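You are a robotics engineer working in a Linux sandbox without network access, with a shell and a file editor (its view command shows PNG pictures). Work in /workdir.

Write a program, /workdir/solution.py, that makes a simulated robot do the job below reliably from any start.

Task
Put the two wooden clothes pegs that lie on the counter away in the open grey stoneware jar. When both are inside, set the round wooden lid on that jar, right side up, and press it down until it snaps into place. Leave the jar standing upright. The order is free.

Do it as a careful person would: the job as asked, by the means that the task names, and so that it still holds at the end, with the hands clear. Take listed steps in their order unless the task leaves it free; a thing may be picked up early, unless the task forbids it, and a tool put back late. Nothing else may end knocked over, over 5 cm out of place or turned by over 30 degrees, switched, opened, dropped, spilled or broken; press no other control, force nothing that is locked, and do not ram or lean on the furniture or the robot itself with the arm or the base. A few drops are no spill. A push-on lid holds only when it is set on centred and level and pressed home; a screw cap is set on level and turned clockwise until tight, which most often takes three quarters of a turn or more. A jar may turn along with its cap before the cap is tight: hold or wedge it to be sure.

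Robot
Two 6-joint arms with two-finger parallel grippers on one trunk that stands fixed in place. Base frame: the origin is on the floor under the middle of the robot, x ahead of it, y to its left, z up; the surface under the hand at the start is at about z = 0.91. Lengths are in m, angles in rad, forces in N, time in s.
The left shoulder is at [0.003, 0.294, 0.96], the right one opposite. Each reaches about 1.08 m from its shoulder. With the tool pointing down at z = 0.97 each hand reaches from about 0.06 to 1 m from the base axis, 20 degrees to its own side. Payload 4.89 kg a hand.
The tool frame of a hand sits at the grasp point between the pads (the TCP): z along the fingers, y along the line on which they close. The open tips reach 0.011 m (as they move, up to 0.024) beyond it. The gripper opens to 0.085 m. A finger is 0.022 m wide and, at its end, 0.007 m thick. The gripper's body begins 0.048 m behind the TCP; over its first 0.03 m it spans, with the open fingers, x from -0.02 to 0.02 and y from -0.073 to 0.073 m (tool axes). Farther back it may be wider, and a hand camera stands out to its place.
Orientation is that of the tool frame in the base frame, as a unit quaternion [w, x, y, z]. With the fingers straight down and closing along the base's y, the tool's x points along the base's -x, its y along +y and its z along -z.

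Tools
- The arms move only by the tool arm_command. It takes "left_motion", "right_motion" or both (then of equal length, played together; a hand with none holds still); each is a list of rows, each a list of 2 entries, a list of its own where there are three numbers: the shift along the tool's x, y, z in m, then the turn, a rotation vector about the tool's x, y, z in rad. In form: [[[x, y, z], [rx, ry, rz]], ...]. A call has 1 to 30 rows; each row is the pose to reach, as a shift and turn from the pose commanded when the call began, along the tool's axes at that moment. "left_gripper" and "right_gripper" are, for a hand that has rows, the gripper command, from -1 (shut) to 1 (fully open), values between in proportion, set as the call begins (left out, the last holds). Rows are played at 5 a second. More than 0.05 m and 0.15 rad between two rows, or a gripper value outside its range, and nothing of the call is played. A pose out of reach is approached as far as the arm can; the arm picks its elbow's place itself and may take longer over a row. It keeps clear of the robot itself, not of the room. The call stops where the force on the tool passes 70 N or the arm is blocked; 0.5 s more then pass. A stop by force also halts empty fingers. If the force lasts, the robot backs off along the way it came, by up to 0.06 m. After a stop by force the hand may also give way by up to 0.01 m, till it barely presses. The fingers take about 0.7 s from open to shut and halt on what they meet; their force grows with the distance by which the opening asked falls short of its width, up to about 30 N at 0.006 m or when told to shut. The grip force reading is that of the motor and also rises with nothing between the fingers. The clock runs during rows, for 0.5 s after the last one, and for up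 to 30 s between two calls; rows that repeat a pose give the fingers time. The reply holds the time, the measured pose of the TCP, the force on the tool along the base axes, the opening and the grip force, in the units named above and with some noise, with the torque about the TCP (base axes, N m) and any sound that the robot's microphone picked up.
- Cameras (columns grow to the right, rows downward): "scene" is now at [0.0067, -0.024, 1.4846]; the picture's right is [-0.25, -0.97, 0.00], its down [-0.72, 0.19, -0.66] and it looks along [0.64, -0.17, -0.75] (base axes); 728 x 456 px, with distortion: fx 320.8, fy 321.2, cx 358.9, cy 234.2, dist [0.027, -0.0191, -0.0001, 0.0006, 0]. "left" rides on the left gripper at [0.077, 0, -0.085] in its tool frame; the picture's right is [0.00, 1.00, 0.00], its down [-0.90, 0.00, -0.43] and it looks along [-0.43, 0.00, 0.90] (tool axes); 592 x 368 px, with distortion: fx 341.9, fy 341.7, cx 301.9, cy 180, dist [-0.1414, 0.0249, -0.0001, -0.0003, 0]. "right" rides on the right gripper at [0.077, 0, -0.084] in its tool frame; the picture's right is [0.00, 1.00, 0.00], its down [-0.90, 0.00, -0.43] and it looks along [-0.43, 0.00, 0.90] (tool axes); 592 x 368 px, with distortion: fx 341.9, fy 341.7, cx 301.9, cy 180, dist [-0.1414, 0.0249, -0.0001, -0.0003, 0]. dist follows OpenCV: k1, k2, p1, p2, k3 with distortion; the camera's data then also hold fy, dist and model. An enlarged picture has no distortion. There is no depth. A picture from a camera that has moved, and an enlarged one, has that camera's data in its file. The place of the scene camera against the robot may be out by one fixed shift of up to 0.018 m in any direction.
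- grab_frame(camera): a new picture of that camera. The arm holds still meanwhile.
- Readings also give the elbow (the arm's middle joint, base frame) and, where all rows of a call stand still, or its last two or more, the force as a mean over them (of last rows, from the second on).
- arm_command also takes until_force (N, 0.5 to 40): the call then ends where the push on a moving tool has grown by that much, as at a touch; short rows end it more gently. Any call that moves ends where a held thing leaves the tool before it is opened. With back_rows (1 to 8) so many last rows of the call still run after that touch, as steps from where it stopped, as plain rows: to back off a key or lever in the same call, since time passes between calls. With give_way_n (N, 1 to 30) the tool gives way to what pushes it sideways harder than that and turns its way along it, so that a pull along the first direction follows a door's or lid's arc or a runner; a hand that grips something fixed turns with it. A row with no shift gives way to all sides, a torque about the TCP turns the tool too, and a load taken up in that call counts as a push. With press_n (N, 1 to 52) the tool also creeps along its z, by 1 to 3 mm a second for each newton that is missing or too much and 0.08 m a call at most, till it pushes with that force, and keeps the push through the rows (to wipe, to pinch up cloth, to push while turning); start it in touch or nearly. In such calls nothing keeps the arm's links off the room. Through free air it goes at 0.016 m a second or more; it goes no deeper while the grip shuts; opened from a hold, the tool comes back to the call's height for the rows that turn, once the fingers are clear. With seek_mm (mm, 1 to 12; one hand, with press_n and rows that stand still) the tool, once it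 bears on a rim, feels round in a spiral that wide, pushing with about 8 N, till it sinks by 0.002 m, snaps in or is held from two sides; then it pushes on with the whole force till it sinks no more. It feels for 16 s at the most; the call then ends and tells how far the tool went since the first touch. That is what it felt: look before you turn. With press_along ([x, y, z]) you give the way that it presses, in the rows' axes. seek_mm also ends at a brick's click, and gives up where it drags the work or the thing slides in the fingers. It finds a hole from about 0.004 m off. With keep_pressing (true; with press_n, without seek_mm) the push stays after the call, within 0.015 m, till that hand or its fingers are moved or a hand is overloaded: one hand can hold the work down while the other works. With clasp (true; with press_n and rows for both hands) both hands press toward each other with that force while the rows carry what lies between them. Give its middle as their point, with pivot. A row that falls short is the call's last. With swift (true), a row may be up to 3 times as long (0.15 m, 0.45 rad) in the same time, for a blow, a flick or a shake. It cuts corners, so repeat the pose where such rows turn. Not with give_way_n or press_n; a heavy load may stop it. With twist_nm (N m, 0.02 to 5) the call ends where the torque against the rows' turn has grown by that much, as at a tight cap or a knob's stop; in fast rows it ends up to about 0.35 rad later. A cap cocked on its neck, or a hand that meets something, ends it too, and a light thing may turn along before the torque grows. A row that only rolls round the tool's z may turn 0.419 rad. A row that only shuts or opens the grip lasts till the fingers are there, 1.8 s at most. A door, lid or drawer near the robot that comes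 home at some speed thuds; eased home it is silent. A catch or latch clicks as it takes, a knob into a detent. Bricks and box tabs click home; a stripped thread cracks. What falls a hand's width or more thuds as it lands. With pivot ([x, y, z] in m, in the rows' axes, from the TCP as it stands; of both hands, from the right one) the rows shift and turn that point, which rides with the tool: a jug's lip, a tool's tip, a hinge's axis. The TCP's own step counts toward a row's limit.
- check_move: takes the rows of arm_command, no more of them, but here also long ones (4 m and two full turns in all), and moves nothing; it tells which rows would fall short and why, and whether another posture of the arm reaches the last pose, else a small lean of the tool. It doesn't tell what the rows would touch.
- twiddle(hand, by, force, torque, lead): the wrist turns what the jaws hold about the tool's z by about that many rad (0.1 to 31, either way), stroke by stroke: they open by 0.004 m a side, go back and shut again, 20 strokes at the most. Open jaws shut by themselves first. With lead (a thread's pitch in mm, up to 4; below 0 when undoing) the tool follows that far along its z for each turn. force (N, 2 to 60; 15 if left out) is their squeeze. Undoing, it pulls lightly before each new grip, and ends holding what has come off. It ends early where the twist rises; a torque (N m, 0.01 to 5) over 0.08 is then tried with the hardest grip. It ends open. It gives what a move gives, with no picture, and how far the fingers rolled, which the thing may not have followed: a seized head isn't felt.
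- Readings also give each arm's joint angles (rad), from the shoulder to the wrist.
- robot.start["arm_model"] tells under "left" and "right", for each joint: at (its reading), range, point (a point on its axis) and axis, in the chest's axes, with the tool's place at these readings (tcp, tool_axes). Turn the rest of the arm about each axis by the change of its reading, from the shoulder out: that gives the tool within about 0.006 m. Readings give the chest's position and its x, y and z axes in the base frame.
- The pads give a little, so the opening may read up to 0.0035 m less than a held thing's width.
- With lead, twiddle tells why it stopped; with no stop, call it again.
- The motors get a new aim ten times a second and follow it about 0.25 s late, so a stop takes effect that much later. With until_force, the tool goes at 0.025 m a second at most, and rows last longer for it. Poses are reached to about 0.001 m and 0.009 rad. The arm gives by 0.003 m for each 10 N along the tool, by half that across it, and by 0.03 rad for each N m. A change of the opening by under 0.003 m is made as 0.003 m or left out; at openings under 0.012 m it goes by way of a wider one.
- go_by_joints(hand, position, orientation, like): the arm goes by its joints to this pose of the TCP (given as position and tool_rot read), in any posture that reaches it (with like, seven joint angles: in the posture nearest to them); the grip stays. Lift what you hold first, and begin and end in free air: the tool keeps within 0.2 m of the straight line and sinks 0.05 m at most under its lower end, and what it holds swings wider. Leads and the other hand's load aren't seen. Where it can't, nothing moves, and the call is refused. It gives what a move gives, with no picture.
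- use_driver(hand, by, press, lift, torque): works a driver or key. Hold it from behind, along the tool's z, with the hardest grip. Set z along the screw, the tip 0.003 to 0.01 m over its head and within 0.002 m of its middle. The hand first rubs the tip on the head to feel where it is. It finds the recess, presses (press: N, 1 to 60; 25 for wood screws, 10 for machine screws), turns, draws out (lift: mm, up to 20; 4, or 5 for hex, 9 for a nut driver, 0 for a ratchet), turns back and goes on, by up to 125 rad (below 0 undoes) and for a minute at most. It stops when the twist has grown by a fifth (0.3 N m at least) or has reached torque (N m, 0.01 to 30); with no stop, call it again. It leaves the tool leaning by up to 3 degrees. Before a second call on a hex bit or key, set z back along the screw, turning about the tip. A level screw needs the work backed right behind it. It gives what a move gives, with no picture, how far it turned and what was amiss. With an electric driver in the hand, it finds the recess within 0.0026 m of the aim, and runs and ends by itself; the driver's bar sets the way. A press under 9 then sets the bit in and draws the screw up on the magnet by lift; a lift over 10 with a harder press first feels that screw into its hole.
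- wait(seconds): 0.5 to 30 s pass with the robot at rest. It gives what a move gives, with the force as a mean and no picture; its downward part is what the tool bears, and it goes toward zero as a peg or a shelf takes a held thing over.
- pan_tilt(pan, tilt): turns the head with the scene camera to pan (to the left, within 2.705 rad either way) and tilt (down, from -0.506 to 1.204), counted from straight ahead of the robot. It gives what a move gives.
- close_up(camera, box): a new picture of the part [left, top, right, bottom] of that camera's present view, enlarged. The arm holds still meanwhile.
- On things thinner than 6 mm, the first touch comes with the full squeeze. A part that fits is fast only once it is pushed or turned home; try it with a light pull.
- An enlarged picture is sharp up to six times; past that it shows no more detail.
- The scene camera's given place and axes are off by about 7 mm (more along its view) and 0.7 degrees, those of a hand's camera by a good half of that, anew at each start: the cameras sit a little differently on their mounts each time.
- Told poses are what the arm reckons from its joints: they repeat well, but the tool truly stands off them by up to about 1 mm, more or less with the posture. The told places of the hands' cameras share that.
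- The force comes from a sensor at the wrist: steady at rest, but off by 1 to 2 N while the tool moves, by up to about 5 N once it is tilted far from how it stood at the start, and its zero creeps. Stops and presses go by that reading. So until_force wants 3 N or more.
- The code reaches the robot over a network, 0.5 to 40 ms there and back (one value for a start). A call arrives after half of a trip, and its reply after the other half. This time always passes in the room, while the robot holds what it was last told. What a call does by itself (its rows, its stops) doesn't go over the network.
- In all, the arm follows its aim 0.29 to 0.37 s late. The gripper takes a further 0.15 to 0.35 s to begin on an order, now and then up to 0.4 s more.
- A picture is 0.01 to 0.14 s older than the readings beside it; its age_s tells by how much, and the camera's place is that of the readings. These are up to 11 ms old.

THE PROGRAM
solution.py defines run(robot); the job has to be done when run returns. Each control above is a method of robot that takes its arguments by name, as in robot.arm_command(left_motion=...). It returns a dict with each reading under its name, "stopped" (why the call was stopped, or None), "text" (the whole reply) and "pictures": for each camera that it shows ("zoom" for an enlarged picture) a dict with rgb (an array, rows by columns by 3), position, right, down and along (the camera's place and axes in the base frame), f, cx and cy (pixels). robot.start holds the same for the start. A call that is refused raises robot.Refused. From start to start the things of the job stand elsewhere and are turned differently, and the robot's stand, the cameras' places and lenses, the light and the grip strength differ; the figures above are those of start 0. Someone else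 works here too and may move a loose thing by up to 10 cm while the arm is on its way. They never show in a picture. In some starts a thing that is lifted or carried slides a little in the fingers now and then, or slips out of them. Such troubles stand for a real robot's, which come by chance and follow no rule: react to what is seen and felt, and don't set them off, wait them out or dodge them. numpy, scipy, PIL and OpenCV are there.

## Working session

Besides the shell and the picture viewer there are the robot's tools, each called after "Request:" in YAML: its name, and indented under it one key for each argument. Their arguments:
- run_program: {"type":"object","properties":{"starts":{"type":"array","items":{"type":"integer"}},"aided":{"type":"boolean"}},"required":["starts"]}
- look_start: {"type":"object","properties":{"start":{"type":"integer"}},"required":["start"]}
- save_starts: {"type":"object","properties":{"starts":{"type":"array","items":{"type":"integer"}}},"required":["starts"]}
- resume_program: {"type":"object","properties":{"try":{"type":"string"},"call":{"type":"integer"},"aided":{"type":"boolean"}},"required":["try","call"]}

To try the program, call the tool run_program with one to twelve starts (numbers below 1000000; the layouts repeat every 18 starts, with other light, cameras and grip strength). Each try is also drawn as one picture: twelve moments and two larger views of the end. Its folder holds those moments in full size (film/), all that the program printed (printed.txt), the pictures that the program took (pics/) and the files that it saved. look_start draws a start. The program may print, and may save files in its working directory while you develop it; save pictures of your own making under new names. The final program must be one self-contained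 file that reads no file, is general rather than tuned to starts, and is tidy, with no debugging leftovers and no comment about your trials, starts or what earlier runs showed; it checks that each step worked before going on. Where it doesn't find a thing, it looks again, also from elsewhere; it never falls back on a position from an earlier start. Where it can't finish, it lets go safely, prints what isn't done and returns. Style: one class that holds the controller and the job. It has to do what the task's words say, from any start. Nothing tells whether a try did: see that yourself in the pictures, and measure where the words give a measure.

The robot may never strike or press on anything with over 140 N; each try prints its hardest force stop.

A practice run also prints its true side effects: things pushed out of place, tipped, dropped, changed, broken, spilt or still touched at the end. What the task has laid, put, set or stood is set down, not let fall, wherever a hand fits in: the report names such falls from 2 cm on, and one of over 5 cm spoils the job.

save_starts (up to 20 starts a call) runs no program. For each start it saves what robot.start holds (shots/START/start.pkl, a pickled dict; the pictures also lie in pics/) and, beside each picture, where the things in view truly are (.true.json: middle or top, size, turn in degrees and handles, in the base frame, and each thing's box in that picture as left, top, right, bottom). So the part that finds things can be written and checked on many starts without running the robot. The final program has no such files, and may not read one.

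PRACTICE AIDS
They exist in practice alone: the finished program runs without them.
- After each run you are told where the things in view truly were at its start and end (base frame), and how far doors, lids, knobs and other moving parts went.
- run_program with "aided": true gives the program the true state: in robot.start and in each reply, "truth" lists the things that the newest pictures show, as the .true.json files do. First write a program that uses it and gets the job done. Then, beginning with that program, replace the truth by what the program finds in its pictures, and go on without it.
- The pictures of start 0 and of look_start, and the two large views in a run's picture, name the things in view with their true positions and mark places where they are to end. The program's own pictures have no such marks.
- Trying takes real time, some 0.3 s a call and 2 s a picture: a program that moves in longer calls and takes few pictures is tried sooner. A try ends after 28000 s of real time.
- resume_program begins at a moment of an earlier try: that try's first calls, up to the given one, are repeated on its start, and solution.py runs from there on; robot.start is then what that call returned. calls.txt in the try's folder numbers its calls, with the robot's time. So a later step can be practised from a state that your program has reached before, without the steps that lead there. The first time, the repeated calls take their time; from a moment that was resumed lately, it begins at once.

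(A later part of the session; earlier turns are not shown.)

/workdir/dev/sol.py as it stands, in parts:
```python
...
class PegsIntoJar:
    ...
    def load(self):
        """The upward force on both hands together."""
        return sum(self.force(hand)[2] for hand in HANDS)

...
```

```bash
cd /workdir && sed -n 540,866p solution.py; ls runs/039_start3000/pics | head -20; ls runs/039_start3000/pics | wc -l
```

```text
    # ------------------------------------------------------------------ looking

    def picture(self, camera):
        """A new picture, with the camera's place put right as far as that is known."""
        picture = dict(self.robot.grab_frame(camera=camera)["pictures"][camera])
        if camera == "scene":
            error = self.scene_error
        else:
            error = self.measured(camera)[1] @ self.lens_error.get(camera, np.zeros(3))
        picture["position"] = np.array(picture["position"]) + error
        return picture

    def turns(self, hand, headings=HEADINGS):
        """Headings in the order of how little the wrist has to turn for them."""
        return sorted(headings, key=lambda heading: abs(heading - self.aim[hand][3] % (2 * np.pi)))

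    def look_down(self, hand, point, height, headings=HEADINGS):
        """A picture by a hand's camera from straight above a point, or None if it can't get there."""
        lens = np.array([point[0], point[1], height])
        goals = [self.pose_with(self.lens[hand], lens, heading, 0.3) for heading in self.turns(hand, headings)]
        self.park(OTHER[hand])
        if not goals or not self.travel(hand, goals, (min(TRAVEL_HEIGHT, goals[0][2]), TRAVEL_HEIGHT)):
            return None
        self.shift([hand], 0.0)
        return self.picture(hand)

    def calibrate(self, hand, around):
        """Look at the jar with the hand turned different ways, which tells where jar and camera truly are."""
        self.grip(hand, FULL_OPENING)
        for _ in range(4):
            before, headings, terms, values = around, HEADINGS, [], []
            while len(terms) < 3 and (picture := self.look_down(hand, around, RIM + 0.22, headings)):
                sight = self.see_jar(picture, around, share=0.55, slack=0.12)
                if not sight:
                    return False
                around, radius = sight
                apparent = picture["position"] + (around - picture["position"]) * JAR_RADIUS / radius
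                terms.append(np.hstack([np.eye(3)[:, :2], -self.measured(hand)[1]]))
                values.append(apparent - RIM * UP)
                headings = [heading for heading in headings if abs(self.wrap(heading - self.aim[hand][3])) > 1.2]
            if len(terms) < 2:
                return False
            terms, values = np.vstack(terms), np.concatenate(values)
            best = np.linalg.lstsq(terms, values, rcond=None)[0]
            around = np.array([*best[:2], RIM])
            if abs(terms @ best - values).max() < 0.0025 and (len(values) > 6 or self.apart(around, before) < 0.005):
                self.jar, self.lens_error[hand] = around, best[2:]
                return True
        return False

    def views(self):
        """Pictures of the counter, first by the head and then, for as long as is asked, by the hands."""
        self.park(*HANDS)
        for pan in (0.0, -0.45, 0.45):
            if abs(self.state["head pan, tilt"] - np.array([pan, 0.9])).max() > 0.02:
                self.state = self.robot.pan_tilt(pan=pan, tilt=0.9)
            yield self.picture("scene")
            self.park(*HANDS)
        for x, y in ((0.68, -0.1), (0.5, -0.4), (0.36, -0.12), (0.68, 0.15), (0.42, 0.3)):
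            picture = self.look_down(self.nearer_hand((x, y)), (x, y), COUNTER + 0.45)
            if picture:
                yield picture

    @staticmethod
    def nearer_hand(point):
        return "left" if point[1] > 0.1 else "right"

    def measure_jar(self, hand, around):
        """Measure the jar from above a place; tells if it is there."""
        if hand not in self.lens_error:
            return self.calibrate(hand, around)
        for _ in range(3):
            picture = self.look_down(hand, around, RIM + 0.22)
            sight = picture and self.see_jar(picture, around, share=0.5)
            if not sight:
                return False
            self.jar = sight[0]
            if self.apart(self.jar, around) < 0.02:
                self.wood_in_jar = self.count_stowed(picture)
                return True
            around = self.jar
        return False

    def find_jar(self, hand):
        """Measure the jar where it was, or else wherever it has got to."""
        if self.jar is not None and self.measure_jar(hand, self.jar):
            return
        for picture in self.views():
            if any(self.measure_jar(hand, guess) for guess, _ in self.spot_jars(picture, REACH_MIDDLE, REACH_HALF)[:2]):
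                return
        raise RuntimeError("the open jar isn't to be seen standing on the counter")

    def align_head(self):
        """Take the error of the head's camera from the jar, which a hand finds in one place before and after."""
        for _ in range(3):
            before, spots = self.jar, self.spot_jars(next(self.views()), self.jar, 0.06)
            self.find_jar("right")
            if spots and self.apart(self.jar, before) < 0.005:
                self.scene_error = self.jar - spots[0][0]
                return

    def jar_moved(self, picture):
        """Note from the head's picture if the jar has been moved; tells if so."""
        for guess, _ in self.spot_jars(picture, self.jar, 0.13, 0.62)[:1]:
            if min(self.apart(guess, self.jar), self.apart(guess, self.jar_by_head)) > 0.02:
                self.jar = self.jar_by_head = guess
                return True
        return False

    def glance(self, picture):
        """Note from the head's picture where the jar and the lid are; tells if either has been moved."""
        moved = self.jar_moved(picture)
        around, half = (REACH_MIDDLE, REACH_HALF) if self.lid is None else (self.lid, 0.2)
        for guess, _ in self.spot_lids(picture, around, half, COUNTER + LID_HEIGHT, 0.14)[:1]:
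            if self.lid is None or self.apart(guess, self.lid) > 0.025:
                self.lid, moved = guess, True
        return moved

    # ------------------------------------------------------------------ the pegs

    def find_peg(self):
        """A peg on the counter as a hand's camera sees it, or None."""
        tried = []
        for index, picture in enumerate(self.views()):
            if index == 0:
                self.glance(picture)
            spots = self.spot_pegs(picture, REACH_MIDDLE, REACH_HALF)
            spots.sort(key=lambda spot: -spot[2] * (0.4 if spot[0][0] > self.clutter_from + 0.1 else 1.0))
            self.pegs = [spot[:2] for spot in spots[:PEG_COUNT - self.stowed]]
            fresh = [spot[0] for spot in spots if all(self.apart(spot[0], old) > 0.05 for old in tried)]
            for guess in fresh[:2]:
                tried.append(guess)
                peg = self.measure_peg(guess)
                if peg:
                    return peg
        return None

    def measure_peg(self, guess):
        """Look at a peg from above, or from as nearly above as a hand gets."""
        hand = self.nearer_hand(guess)
        for share in (0.0, 0.2, 0.4):
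            picture = self.look_down(hand, guess + share * (self.jar - guess), RIM + 0.17)
            if picture:
                return self.see_peg(picture, guess)
        return None

    def peg_grasp(self, peg, along, turn, lean, opening):
        """The pose whose finger tips, just clear of the counter, meet at a place along the peg."""
        middle, heading = peg
        tips = middle + self.toward(heading) * along + UP * (0.0015 + FINGER_HALF_WIDTH * abs(np.sin(lean)))
        held = PEG_LENGTH if opening == FULL_OPENING else 0.0
        return self.pose_with(UP * self.tip_length(held), tips, heading + turn, lean)

    def choose_grasp(self, peg, styles, margin, hands=HANDS):
        """The first hand and style of grasp by which the peg can be reached, or None."""
        for hand in sorted(hands, key=lambda hand: hand != self.nearer_hand(peg[0])):
            for style in styles:
                grasp, opening = self.peg_grasp(peg, *style), style[-1]
                if self.room(grasp, opening) < margin:
                    continue
                self.park(OTHER[hand])
                if self.plan(hand, grasp, TRAVEL_HEIGHT, opening, margin) is not None:
                    return hand, style
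        return None

    def holds_peg(self, hand):
        return bool(self.carried[hand]) and 0.005 < self.opening(hand) < PEG_LENGTH + 0.004

    def take_peg(self, peg, hand, style):
        """Grip a peg, looking at it again from just above, and lift it a little; tells if it is held."""
        if hand not in self.lens_error:
            self.find_jar(hand)
        self.grip(hand, style[-1])
        grasp = self.peg_grasp(peg, *style)
        if not self.travel(hand, [self.shifted(grasp, UP * 0.15)]):
            return False
        if self.glance(self.picture("scene")):
            return False
        for height in (0.04, 0.0):
            self.shift([hand], 0.0)
            seen = self.see_peg(self.picture(hand), peg[0], 0.09)
            if seen is None or self.apart(seen[0], peg[0]) > 0.02 or abs(np.sin(seen[1] - peg[1])) > 0.25:
                return False
            peg = seen[0], peg[1] + self.wrap(2 * (seen[1] - peg[1])) / 2
            short = self.descend({hand: self.shifted(self.peg_grasp(peg, *style), UP * height)})
            if short > 0.004:
                return False
        if short > 0:
            self.shift([hand], UP * 0.001)
        self.grip(hand, 0.0)
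        body = peg[0] + UP * PEG_HEIGHT / 2 + np.outer([-0.03, -0.01, 0.01, 0.03], self.toward(peg[1]))
        self.carried[hand] = [[*local, 0.009] for local in (body - self.aim[hand][:3]) @ self.aim_axes[hand]]
        return self.holds_peg(hand) and not self.shift([hand], UP * PEG_LIFT, step=0.007) and self.holds_peg(hand)

    def carry_peg_low(self, hand, goals):
        """Carry the peg just over the counter, unless it is among the things behind the jar; tells if it got there."""
        x, _, height = self.aim[hand][:3]
        return x < self.jar[0] and self.travel(hand, goals, (height, height + 0.015), 0.01)

    def set_peg_down(self, hand):
        """If the hand holds a peg, lower that until it rests on what is below it, and let go."""
        if self.holds_peg(hand):
            lowest = self.aim[hand][2] + min(self.aim_axes[hand][2] @ ball[:3] for ball in self.carried[hand])
            self.descend({hand: self.shifted(self.aim[hand], UP * (COUNTER + PEG_HEIGHT / 2 - lowest))}, 4.0)
            self.grip(hand, min(FULL_OPENING, self.opening(hand) + 0.02))
        self.carried[hand] = []

    def lay_peg_handy(self, peg):
        """Take an awkward peg any way that fits and lay it on a free spot, turned for a slanting grip."""
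        leans = np.radians([0, 20, -20, 35, -35, 50])
        styles = [(along, turn, lean, opening) for along, opening in ((0.0, PEG_OPENING), (-0.023, 0.026), (0.02, 0.03))
                  for lean in leans for turn in (0, np.pi)]
        styles += [(0.0, turn, lean, FULL_OPENING) for lean in leans for turn in (np.pi / 2, -np.pi / 2)]
        spots = [np.array([self.clutter_from - back, y, COUNTER])
                 for back in (0.1, 0.15, 0.2) for y in np.arange(-0.28, 0.2, 0.04)]
        spots.sort(key=lambda spot: self.apart(spot, peg[0]) + 2 * self.apart(spot, (0.45, -0.15)))
        headings = sorted(np.radians([130, 165, 200]), key=lambda heading: abs(self.wrap(heading - peg[1])))
        places = [(spot, heading) for spot in spots for heading in headings
                  if all(self.apart(spot, post) > post[3] + 0.065 for post in self.posts())
                  and self.room(self.peg_grasp((spot, heading), *NOSE_GRIPS[0]), PEG_OPENING) > 0.018]
        usual = self.clutter_from
        choice = self.choose_grasp(peg, styles, 0.012) or self.choose_grasp(peg, styles, 0.002)
        if choice is None:
            self.clutter_from = max(usual, peg[0][0] + 0.04)
            choice = self.choose_grasp(peg, styles, 0.002)
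        if choice is None:
            raise RuntimeError("a peg lies where the fingers can't get at it")
        hand, style = choice
        if self.take_peg(peg, hand, style):
            goals = [self.shifted(self.peg_grasp(place, *style), UP * PEG_LIFT) for place in places]
            if not self.carry_peg_low(hand, goals[:12]) and self.holds_peg(hand):
                self.travel(hand, goals)
        self.set_peg_down(hand)
        self.rise([hand])
        self.clutter_from = usual

    def bring_peg_to_jar(self, hand):
        """Carry the peg low to the jar's foot, so as not to raise it near the counter's edge; tells if it holds."""
        pose, gripped = self.aim[hand], self.opening(hand)
        local = np.mean(self.carried[hand], axis=0)[:3]
        middle = pose[:3] + self.aim_axes[hand] @ local
        if self.apart(middle, self.jar) > 0.17:
            goals = [self.pose_with(local, [*self.jar[:2], middle[2]] + 0.155 * self.toward(way), heading, pose[4])
                     for way in np.radians([140, 170, 200, 230]) for heading in HEADINGS[1:-1]]
            goals.sort(key=lambda goal: self.apart(goal, pose) + 0.1 * abs(self.wrap(goal[3] - pose[3])))
            self.carry_peg_low(hand, goals)
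        return self.holds_peg(hand) and abs(self.opening(hand) - gripped) < 0.0004

    def hang_peg_into_jar(self, hand):
        """Lower the held peg, forked end first, to the jar's floor and let go; tells if that was done."""

        def inside(heading):
            """The knuckles are wider than the mouth: they come down to just over it, across its middle."""
            return self.pose_with(-UP * 0.032, self.jar, heading, np.radians(-10))

        for _ in range(6):
            if not self.holds_peg(hand):
                return False
            goals = [self.shifted(inside(heading), UP * 0.145) for heading in self.turns(hand, HEADINGS[1:-1])]
            if not self.travel(hand, goals):
                continue
            self.shift([hand], 0.0)
            before, sight = self.jar, self.see_jar(self.picture(hand), self.jar)
            if not sight:
                self.find_jar(hand)
                continue
            self.jar = sight[0]
            if self.apart(self.jar, before) > 0.01 or not self.holds_peg(hand):
                continue
            goal = inside(self.aim[hand][3])
            self.move({hand: self.shifted(goal, UP * 0.125)})
            short = self.descend({hand: goal}, 4.0)
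            if short < 0.03 and self.holds_peg(hand):
                if short > 0:
                    self.shift([hand], UP * 0.003)
                self.grip(hand, self.opening(hand) + 0.009)
                self.rise([hand], RIM + 0.03, 0.015)
                return True
            self.rise([hand])
        return False

    def stow_peg(self, peg):
        """Take a peg slantwise by its nose, so that it hangs far enough below the fingers to be set down in the jar."""
        hands = [hand for hand in HANDS if self.apart(self.jar, self.arms[hand]["points"][0]) < 0.77]
        choice = self.choose_grasp(peg, NOSE_GRIPS, 0.012, hands or HANDS)
        if choice is None:
            self.lay_peg_handy(peg)
            return
        hand, style = choice
        if not (self.take_peg(peg, hand, style) and self.bring_peg_to_jar(hand)):
            self.set_peg_down(hand)
            return
        low = self.aim[hand].copy()
        try:
            released = self.hang_peg_into_jar(hand)
        finally:
            if self.holds_peg(hand):
                self.travel(hand, [low])
            self.set_peg_down(hand)
        aimed_at = self.jar
        self.rise([hand])
        self.grip(hand, FULL_OPENING)
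        self.find_jar(hand)
        self.count_in(released and self.apart(self.jar, aimed_at) < 0.01)

    def count_in(self, expected):
        """Count one more peg if the last look into the jar showed it, or if it can lie hidden under another."""
        if self.wood_in_jar > self.wood_counted + 0.35 or (expected and self.stowed):
            self.stowed, self.wood_counted = self.stowed + 1, self.wood_in_jar

    def stow_pegs(self):
        self.wood_counted = self.wood_in_jar
        for _ in range(24):
            peg = self.find_peg()
            if peg:
                self.stow_peg(peg)
            elif self.stowed and self.wood_in_jar > self.wood_counted + 0.08:
                self.count_in(True)
            else:
                raise RuntimeError("no further peg is to be seen on the counter")
            if self.stowed == PEG_COUNT:
                self.pegs = []
                return
        raise RuntimeError("the pegs couldn't be got into the jar")

    # ------------------------------------------------------------------ the lid

000_left.json
000_left.png
000_right.json
000_right.png
000_scene.json
000_scene.png
006_scene.json
006_scene.png
010_right.json
010_right.png
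015_right.json
015_right.png
021_right.json
021_right.png
025_scene.json
025_scene.png
029_right.json
029_right.png
033_scene.json
033_scene.png
106
```

```bash
cd /workdir && cat > dev/picks.py <<'E'
import sys, glob, json, numpy as np, cv2
for d in sorted(glob.glob('/workdir/runs/%s*' % sys.argv[1])):
    out = []
    for f in sorted(glob.glob(d + '/pics/*.json')):
        if 'true' in f: continue
        c = json.load(open(f)); n = f.split('/')[-1][:-5]
        if 'scene' in n: out.append('S'); continue
        p = c['position']
        out.append('%s(%.2f,%.2f,%.2f)' % (n[:5].replace('_',''), *p))
    print(d[-4:], ' '.join(out[3:])); print()
E
python3 dev/picks.py 039
```

```text
3000 S 010r(0.56,0.03,1.25) 015r(0.55,0.03,1.25) 021r(0.56,0.04,1.25) S 029r(0.56,0.03,1.25) S 037r(0.38,-0.35,1.20) S 051r(0.45,-0.31,1.17) 055r(0.45,-0.31,1.06) S 070r(0.39,-0.34,1.20) S 082r(0.46,-0.31,1.17) 086r(0.46,-0.31,1.06) S 104r(0.46,-0.16,1.20) S 111r(0.49,-0.20,1.20) 115r(0.49,-0.20,1.09) 125r(0.51,0.11,1.22) 137r(0.56,0.04,1.25) S 145r(0.47,-0.29,1.20) S 156r(0.54,-0.24,1.17) 159r(0.53,-0.24,1.06) S 176r(0.46,-0.16,1.20) S 182r(0.49,-0.20,1.20) 185r(0.49,-0.20,1.09) S 201r(0.46,-0.09,1.20) S 208r(0.48,-0.13,1.20) 211r(0.48,-0.14,1.09) 219r(0.51,0.11,1.22) 230r(0.56,0.03,1.25) 237l(0.55,0.03,1.25) 241l(0.56,0.03,1.25) 246l(0.55,0.03,1.25) 251l(0.46,0.20,1.20) S 259l(0.49,0.25,1.25) 262l(0.48,0.25,1.08) 276l(0.48,0.11,1.18) 277r(0.45,0.04,1.18) 312l(0.55,0.03,1.27)

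3001 S 011r(0.56,-0.01,1.25) 015r(0.55,-0.01,1.25) 021r(0.56,-0.01,1.25) S 029r(0.56,-0.01,1.25) S 037r(0.44,-0.49,1.20) S 045r(0.42,-0.44,1.20) 049r(0.42,-0.44,1.09) 060r(0.60,-0.08,1.22) 072r(0.56,-0.01,1.25) S 080r(0.38,-0.03,1.20) S 089r(0.33,-0.04,1.20) 093r(0.33,-0.05,1.09) 104r(0.60,-0.08,1.22) 117r(0.56,-0.01,1.25) 124l(0.56,-0.01,1.25) 128l(0.56,-0.01,1.25) 134l(0.56,-0.01,1.25) 138l(0.46,0.15,1.20) S 148l(0.49,0.20,1.25) 152l(0.49,0.20,1.08) 167l(0.48,0.06,1.18) 168r(0.45,-0.00,1.18) 203l(0.55,-0.02,1.27)

3002 S 010r(0.54,0.00,1.25) 015r(0.56,0.00,1.25) 021r(0.56,-0.00,1.25) S 029r(0.56,0.00,1.25) S 037r(0.41,-0.20,1.20) S 045r(0.40,-0.15,1.20) 049r(0.40,-0.15,1.09) 060r(0.60,-0.08,1.22) 072r(0.56,-0.00,1.25) S 080r(0.27,-0.30,1.20) S 094r(0.34,-0.33,1.17) 098r(0.34,-0.33,1.06) S 113r(0.33,-0.26,1.20) S 121r(0.34,-0.21,1.20) 125r(0.34,-0.21,1.09) 135r(0.60,-0.07,1.22) 148r(0.56,0.00,1.25) 155l(0.56,-0.00,1.25) 159l(0.55,0.00,1.25) 165l(0.56,0.00,1.25) 169l(0.45,0.20,1.20) S 179l(0.46,0.26,1.25) 182l(0.46,0.25,1.08) 199l(0.46,0.04,1.18) 200r(0.45,-0.03,1.18) 235l(0.56,-0.01,1.27)

3003 S 011r(0.56,0.07,1.25) 015r(0.56,0.06,1.25) 021r(0.56,0.06,1.25) S 029r(0.56,0.06,1.25) S 037r(0.48,-0.43,1.20) S 045r(0.39,-0.42,1.17) 049r(0.39,-0.42,1.06) S 066r(0.46,-0.16,1.20) S 073r(0.49,-0.20,1.20) 077r(0.49,-0.21,1.09) 088r(0.52,0.14,1.22) 100r(0.56,0.06,1.25) S 108r(0.32,-0.06,1.20) S 116r(0.32,-0.10,1.20) 120r(0.32,-0.11,1.09) 134r(0.56,0.06,1.25) S 142r(0.41,0.02,1.20) S 150r(0.39,-0.03,1.20) 153r(0.39,-0.03,1.09) 166r(0.56,0.06,1.25) S 173r(0.42,0.05,1.20) S 181r(0.41,0.00,1.20) 184r(0.41,0.00,1.09) 192r(0.56,0.15,1.22) 203r(0.56,0.06,1.25) 210l(0.56,0.06,1.25) 214l(0.56,0.06,1.25) 220l(0.55,0.06,1.25) 224l(0.46,0.19,1.20) S 232l(0.49,0.25,1.25) 235l(0.49,0.24,1.09)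 249l(0.49,0.14,1.18) 250r(0.45,0.08,1.18) 285l(0.55,0.06,1.27)

3004 S 010r(0.56,0.04,1.25) 015r(0.55,0.03,1.25) 021r(0.55,0.03,1.25) S 029r(0.55,0.03,1.25) S 037r(0.24,-0.18,1.20) S 045r(0.23,-0.13,1.20) 049r(0.23,-0.13,1.09) S 059r(0.41,0.03,1.20) S 065r(0.36,0.03,1.20) 069r(0.36,0.03,1.09) S 082r(0.35,0.04,1.20) S 090r(0.30,0.02,1.20) 094r(0.30,0.02,1.09) 105r(0.59,-0.04,1.22) 117r(0.55,0.03,1.25) S 124r(0.24,-0.18,1.20) S 132r(0.23,-0.13,1.20) 135r(0.23,-0.13,1.09) 146r(0.59,-0.04,1.22) 158r(0.55,0.03,1.25) 165l(0.55,0.03,1.25) 169l(0.55,0.03,1.25) 175l(0.55,0.03,1.25) 179l(0.46,0.25,1.20) S 189l(0.46,0.31,1.25) 192l(0.46,0.31,1.08) 209l(0.45,0.06,1.18) 210r(0.45,-0.01,1.18) 243l(0.55,0.02,1.27)

3005 S 010r(0.60,0.01,1.25) 015r(0.58,0.03,1.25) 021r(0.58,0.03,1.25) S 029r(0.58,0.03,1.25) S 037r(0.40,-0.18,1.20) S 049r(0.35,-0.23,1.17) 053r(0.35,-0.23,1.06) S 065r(0.39,-0.17,1.20) S 077r(0.33,-0.22,1.17) 081r(0.33,-0.22,1.06) S 098r(0.43,-0.16,1.20) S 105r(0.49,-0.14,1.20) 109r(0.49,-0.14,1.09) S 121r(0.43,-0.16,1.20) S 129r(0.48,-0.15,1.20) 133r(0.48,-0.15,1.09) 143r(0.51,0.07,1.21) 154r(0.58,0.03,1.25) S 162r(0.30,-0.06,1.20) S 171r(0.26,-0.07,1.20) 174r(0.26,-0.07,1.09) 184r(0.63,-0.04,1.22) 197r(0.58,0.03,1.25) 203l(0.58,0.03,1.25) 208l(0.59,0.03,1.25) 213l(0.58,0.03,1.25) 217l(0.45,0.20,1.20) S 227l(0.47,0.26,1.25) 230l(0.47,0.25,1.08) 245l(0.49,0.08,1.18) 246r(0.48,0.01,1.18) 280l(0.58,0.03,1.27)

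3006 S 010r(0.61,-0.03,1.25) 015r(0.62,-0.01,1.25) 021r(0.62,-0.01,1.25) S 029r(0.62,-0.01,1.25) S 038r(0.47,0.02,1.20) S 047r(0.44,0.09,1.17) 051r(0.44,0.09,1.06) S 068r(0.48,-0.12,1.20) S 075r(0.51,-0.16,1.20) 079r(0.51,-0.16,1.09) S 096r(0.53,-0.13,1.20) S 104r(0.55,-0.18,1.20) 108r(0.55,-0.18,1.09) 121r(0.62,-0.01,1.25) S 128r(0.47,-0.16,1.20) S 136r(0.48,-0.22,1.20) 139r(0.48,-0.22,1.09) 150r(0.62,0.07,1.21) 161r(0.62,-0.01,1.25) S 169r(0.43,-0.37,1.20) S 178r(0.46,-0.34,1.20) 181r(0.46,-0.34,1.09) 192r(0.55,0.03,1.22) 203r(0.62,-0.01,1.25) 209l(0.62,-0.01,1.25) 214l(0.62,-0.01,1.25) 220l(0.62,-0.01,1.25) 224l(0.51,0.19,1.20) S 234l(0.51,0.26,1.25) 237l(0.51,0.25,1.08) 253l(0.52,0.02,1.18) 254r(0.52,-0.05,1.18) 288l(0.62,-0.02,1.27)

3007 S 011r(0.62,0.08,1.25) 019r(0.63,0.08,1.25) 023r(0.63,0.08,1.25) 030r(0.63,0.07,1.25) S 037r(0.63,0.08,1.25) S 045r(0.46,-0.23,1.20) S 054r(0.50,-0.21,1.20) 058r(0.50,-0.21,1.09) 069r(0.56,0.12,1.22) 081r(0.63,0.07,1.25) S 090r(0.52,0.06,1.20) S 098r(0.42,0.05,1.17) 102r(0.42,0.05,1.06) S 119r(0.44,-0.11,1.20) S 126r(0.46,-0.11,1.20) 129r(0.47,-0.11,1.09) 140r(0.56,0.12,1.22) 151r(0.63,0.07,1.25) 158l(0.63,0.07,1.25) 162l(0.63,0.08,1.25) 168l(0.63,0.07,1.25) 172l(0.51,0.24,1.20) S 182l(0.51,0.31,1.25) 185l(0.51,0.30,1.08) 202l(0.53,0.11,1.18) 203r(0.53,0.04,1.18) 238l(0.63,0.07,1.27)

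3008 S 010r(0.60,0.03,1.25) 015r(0.59,0.02,1.25) 021r(0.60,0.02,1.25) S 029r(0.59,0.02,1.25) S 037r(0.30,-0.12,1.20) S 047r(0.33,-0.17,1.20) 051r(0.33,-0.17,1.09) 062r(0.55,0.09,1.22) 074r(0.59,0.02,1.25) S 082r(0.34,-0.28,1.20) S 098r(0.37,-0.20,1.17) 102r(0.37,-0.20,1.06) S 119r(0.44,-0.17,1.20) S 126r(0.48,-0.20,1.20) 130r(0.48,-0.20,1.09) 140r(0.55,0.09,1.22) 153r(0.59,0.02,1.25) 160l(0.59,0.02,1.25) 164l(0.59,0.02,1.25) 170l(0.59,0.02,1.25) 174l(0.45,0.15,1.20) S 184l(0.47,0.21,1.25) 187l(0.47,0.20,1.08) 202l(0.50,0.07,1.18) 203r(0.49,0.00,1.18) 238l(0.59,0.02,1.27)

3009 S 011r(0.56,0.01,1.25) 016r(0.55,-0.00,1.25) 022r(0.56,-0.00,1.25) S 030r(0.56,-0.00,1.25) S 038r(0.29,-0.21,1.20) S 046r(0.31,-0.17,1.20) 050r(0.32,-0.17,1.09) 061r(0.60,-0.08,1.22) 073r(0.56,-0.00,1.25) S 081r(0.30,-0.36,1.20) S 091r(0.34,-0.40,1.20) 095r(0.34,-0.40,1.09) 106r(0.52,0.07,1.22) 119r(0.56,-0.00,1.25) 126l(0.56,-0.01,1.25) 130l(0.56,-0.00,1.25) 136l(0.56,-0.01,1.25) 140l(0.46,0.15,1.20) S 149l(0.48,0.20,1.25) 153l(0.48,0.20,1.08) 168l(0.48,0.07,1.18) 169r(0.45,0.00,1.18) 204l(0.56,-0.01,1.27)

3010 S 010r(0.61,-0.09,1.25) 015r(0.62,-0.07,1.25) 021r(0.63,-0.07,1.25) S 030r(0.62,-0.07,1.25) S 037r(0.47,-0.43,1.20) S 047r(0.45,-0.49,1.20) 051r(0.45,-0.49,1.09) 062r(0.62,0.01,1.22) 074r(0.62,-0.07,1.25) S 082r(0.33,-0.23,1.20) S 090r(0.33,-0.28,1.20) 094r(0.33,-0.29,1.09) S 111r(0.49,-0.12,1.20) S 119r(0.48,-0.18,1.20) 123r(0.48,-0.18,1.09) 131r(0.62,0.01,1.22) 144r(0.62,-0.07,1.25) 150l(0.62,-0.07,1.25) 157l(0.63,-0.07,1.25) 161l(0.52,0.14,1.20) S 171l(0.51,0.21,1.25) 174l(0.51,0.20,1.08) 191l(0.52,-0.04,1.18) 192r(0.52,-0.11,1.18) 226l(0.62,-0.08,1.27)

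3011 S 010r(0.59,0.05,1.25) 015r(0.59,0.05,1.25) 021r(0.59,0.05,1.25) S 029r(0.59,0.05,1.25) S 038r(0.35,-0.07,1.20) S 046r(0.33,-0.02,1.20) 050r(0.33,-0.02,1.09) S 066r(0.39,-0.04,1.20) S 073r(0.37,0.02,1.20) 077r(0.37,0.02,1.09) 088r(0.63,-0.02,1.22) 100r(0.59,0.05,1.25) S 108r(0.48,-0.07,1.20) S 116r(0.46,-0.14,1.17) 120r(0.46,-0.14,1.06) S 137r(0.44,-0.12,1.20) S 144r(0.48,-0.11,1.20) 147r(0.48,-0.10,1.09) 158r(0.52,0.09,1.22) 169r(0.59,0.05,1.25) 176l(0.59,0.05,1.25) 180l(0.59,0.05,1.25) 186l(0.59,0.05,1.25) 190l(0.46,0.20,1.20) S 199l(0.47,0.26,1.25) 202l(0.47,0.25,1.08) 218l(0.50,0.10,1.18) 219r(0.48,0.03,1.18) 254l(0.59,0.04,1.27)
```

```bash
cd /workdir && cat > dev/again.py <<'E'
import numpy as np, cv2
cases = [(3000,55,70),(3000,185,201),(3003,120,142),(3003,153,173),(3004,49,124),(3004,69,82),(3005,53,65),(3005,109,121),(3006,79,96),(3006,108,128),(3010,94,111),(3011,50,66)]
tiles=[]
for s,a,b in cases:
    row=[]
    for n in (a,b):
        im=cv2.resize(cv2.imread('/workdir/runs/039_start%d/pics/%03d_right.png'%(s,n)),(280,174),interpolation=cv2.INTER_AREA)
        cv2.putText(im,'%d #%d'%(s,n),(4,16),0,0.5,(0,255,255),1); row.append(im)
    tiles.append(np.hstack(row+[np.zeros((174,8,3),np.uint8)]))
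cv2.imwrite('/workdir/v/again.png',np.vstack([np.hstack(tiles[i:i+3]) for i in range(0,12,3)]))
E
python3 dev/again.py; cmp solution.py dev/clean_039.py && cmp solution.py runs/039_start3000/solution.py && echo "final = tested"; grep -nE "open\(|imread|imwrite|pickle|truth|np\.load|np\.save" solution.py; grep -n "print(" solution.py
```

```text
final = tested
1154:            print("Done: both pegs are in the jar and its lid has snapped into place.")
1156:            print(f"Not done: {trouble}. {self.stowed} of {PEG_COUNT} pegs are in the jar; its lid isn't pressed home.")
```

View /workdir/v/again.png

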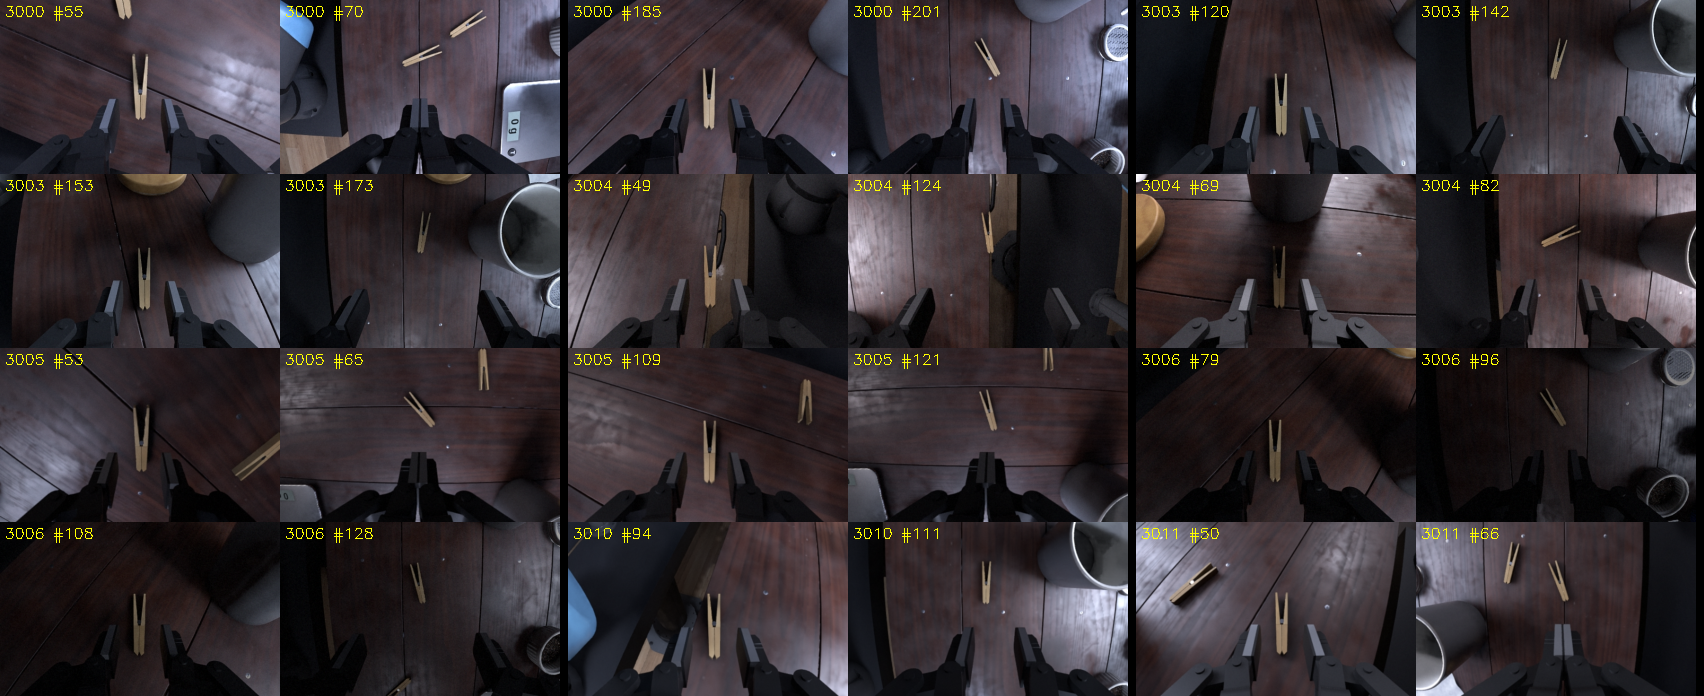

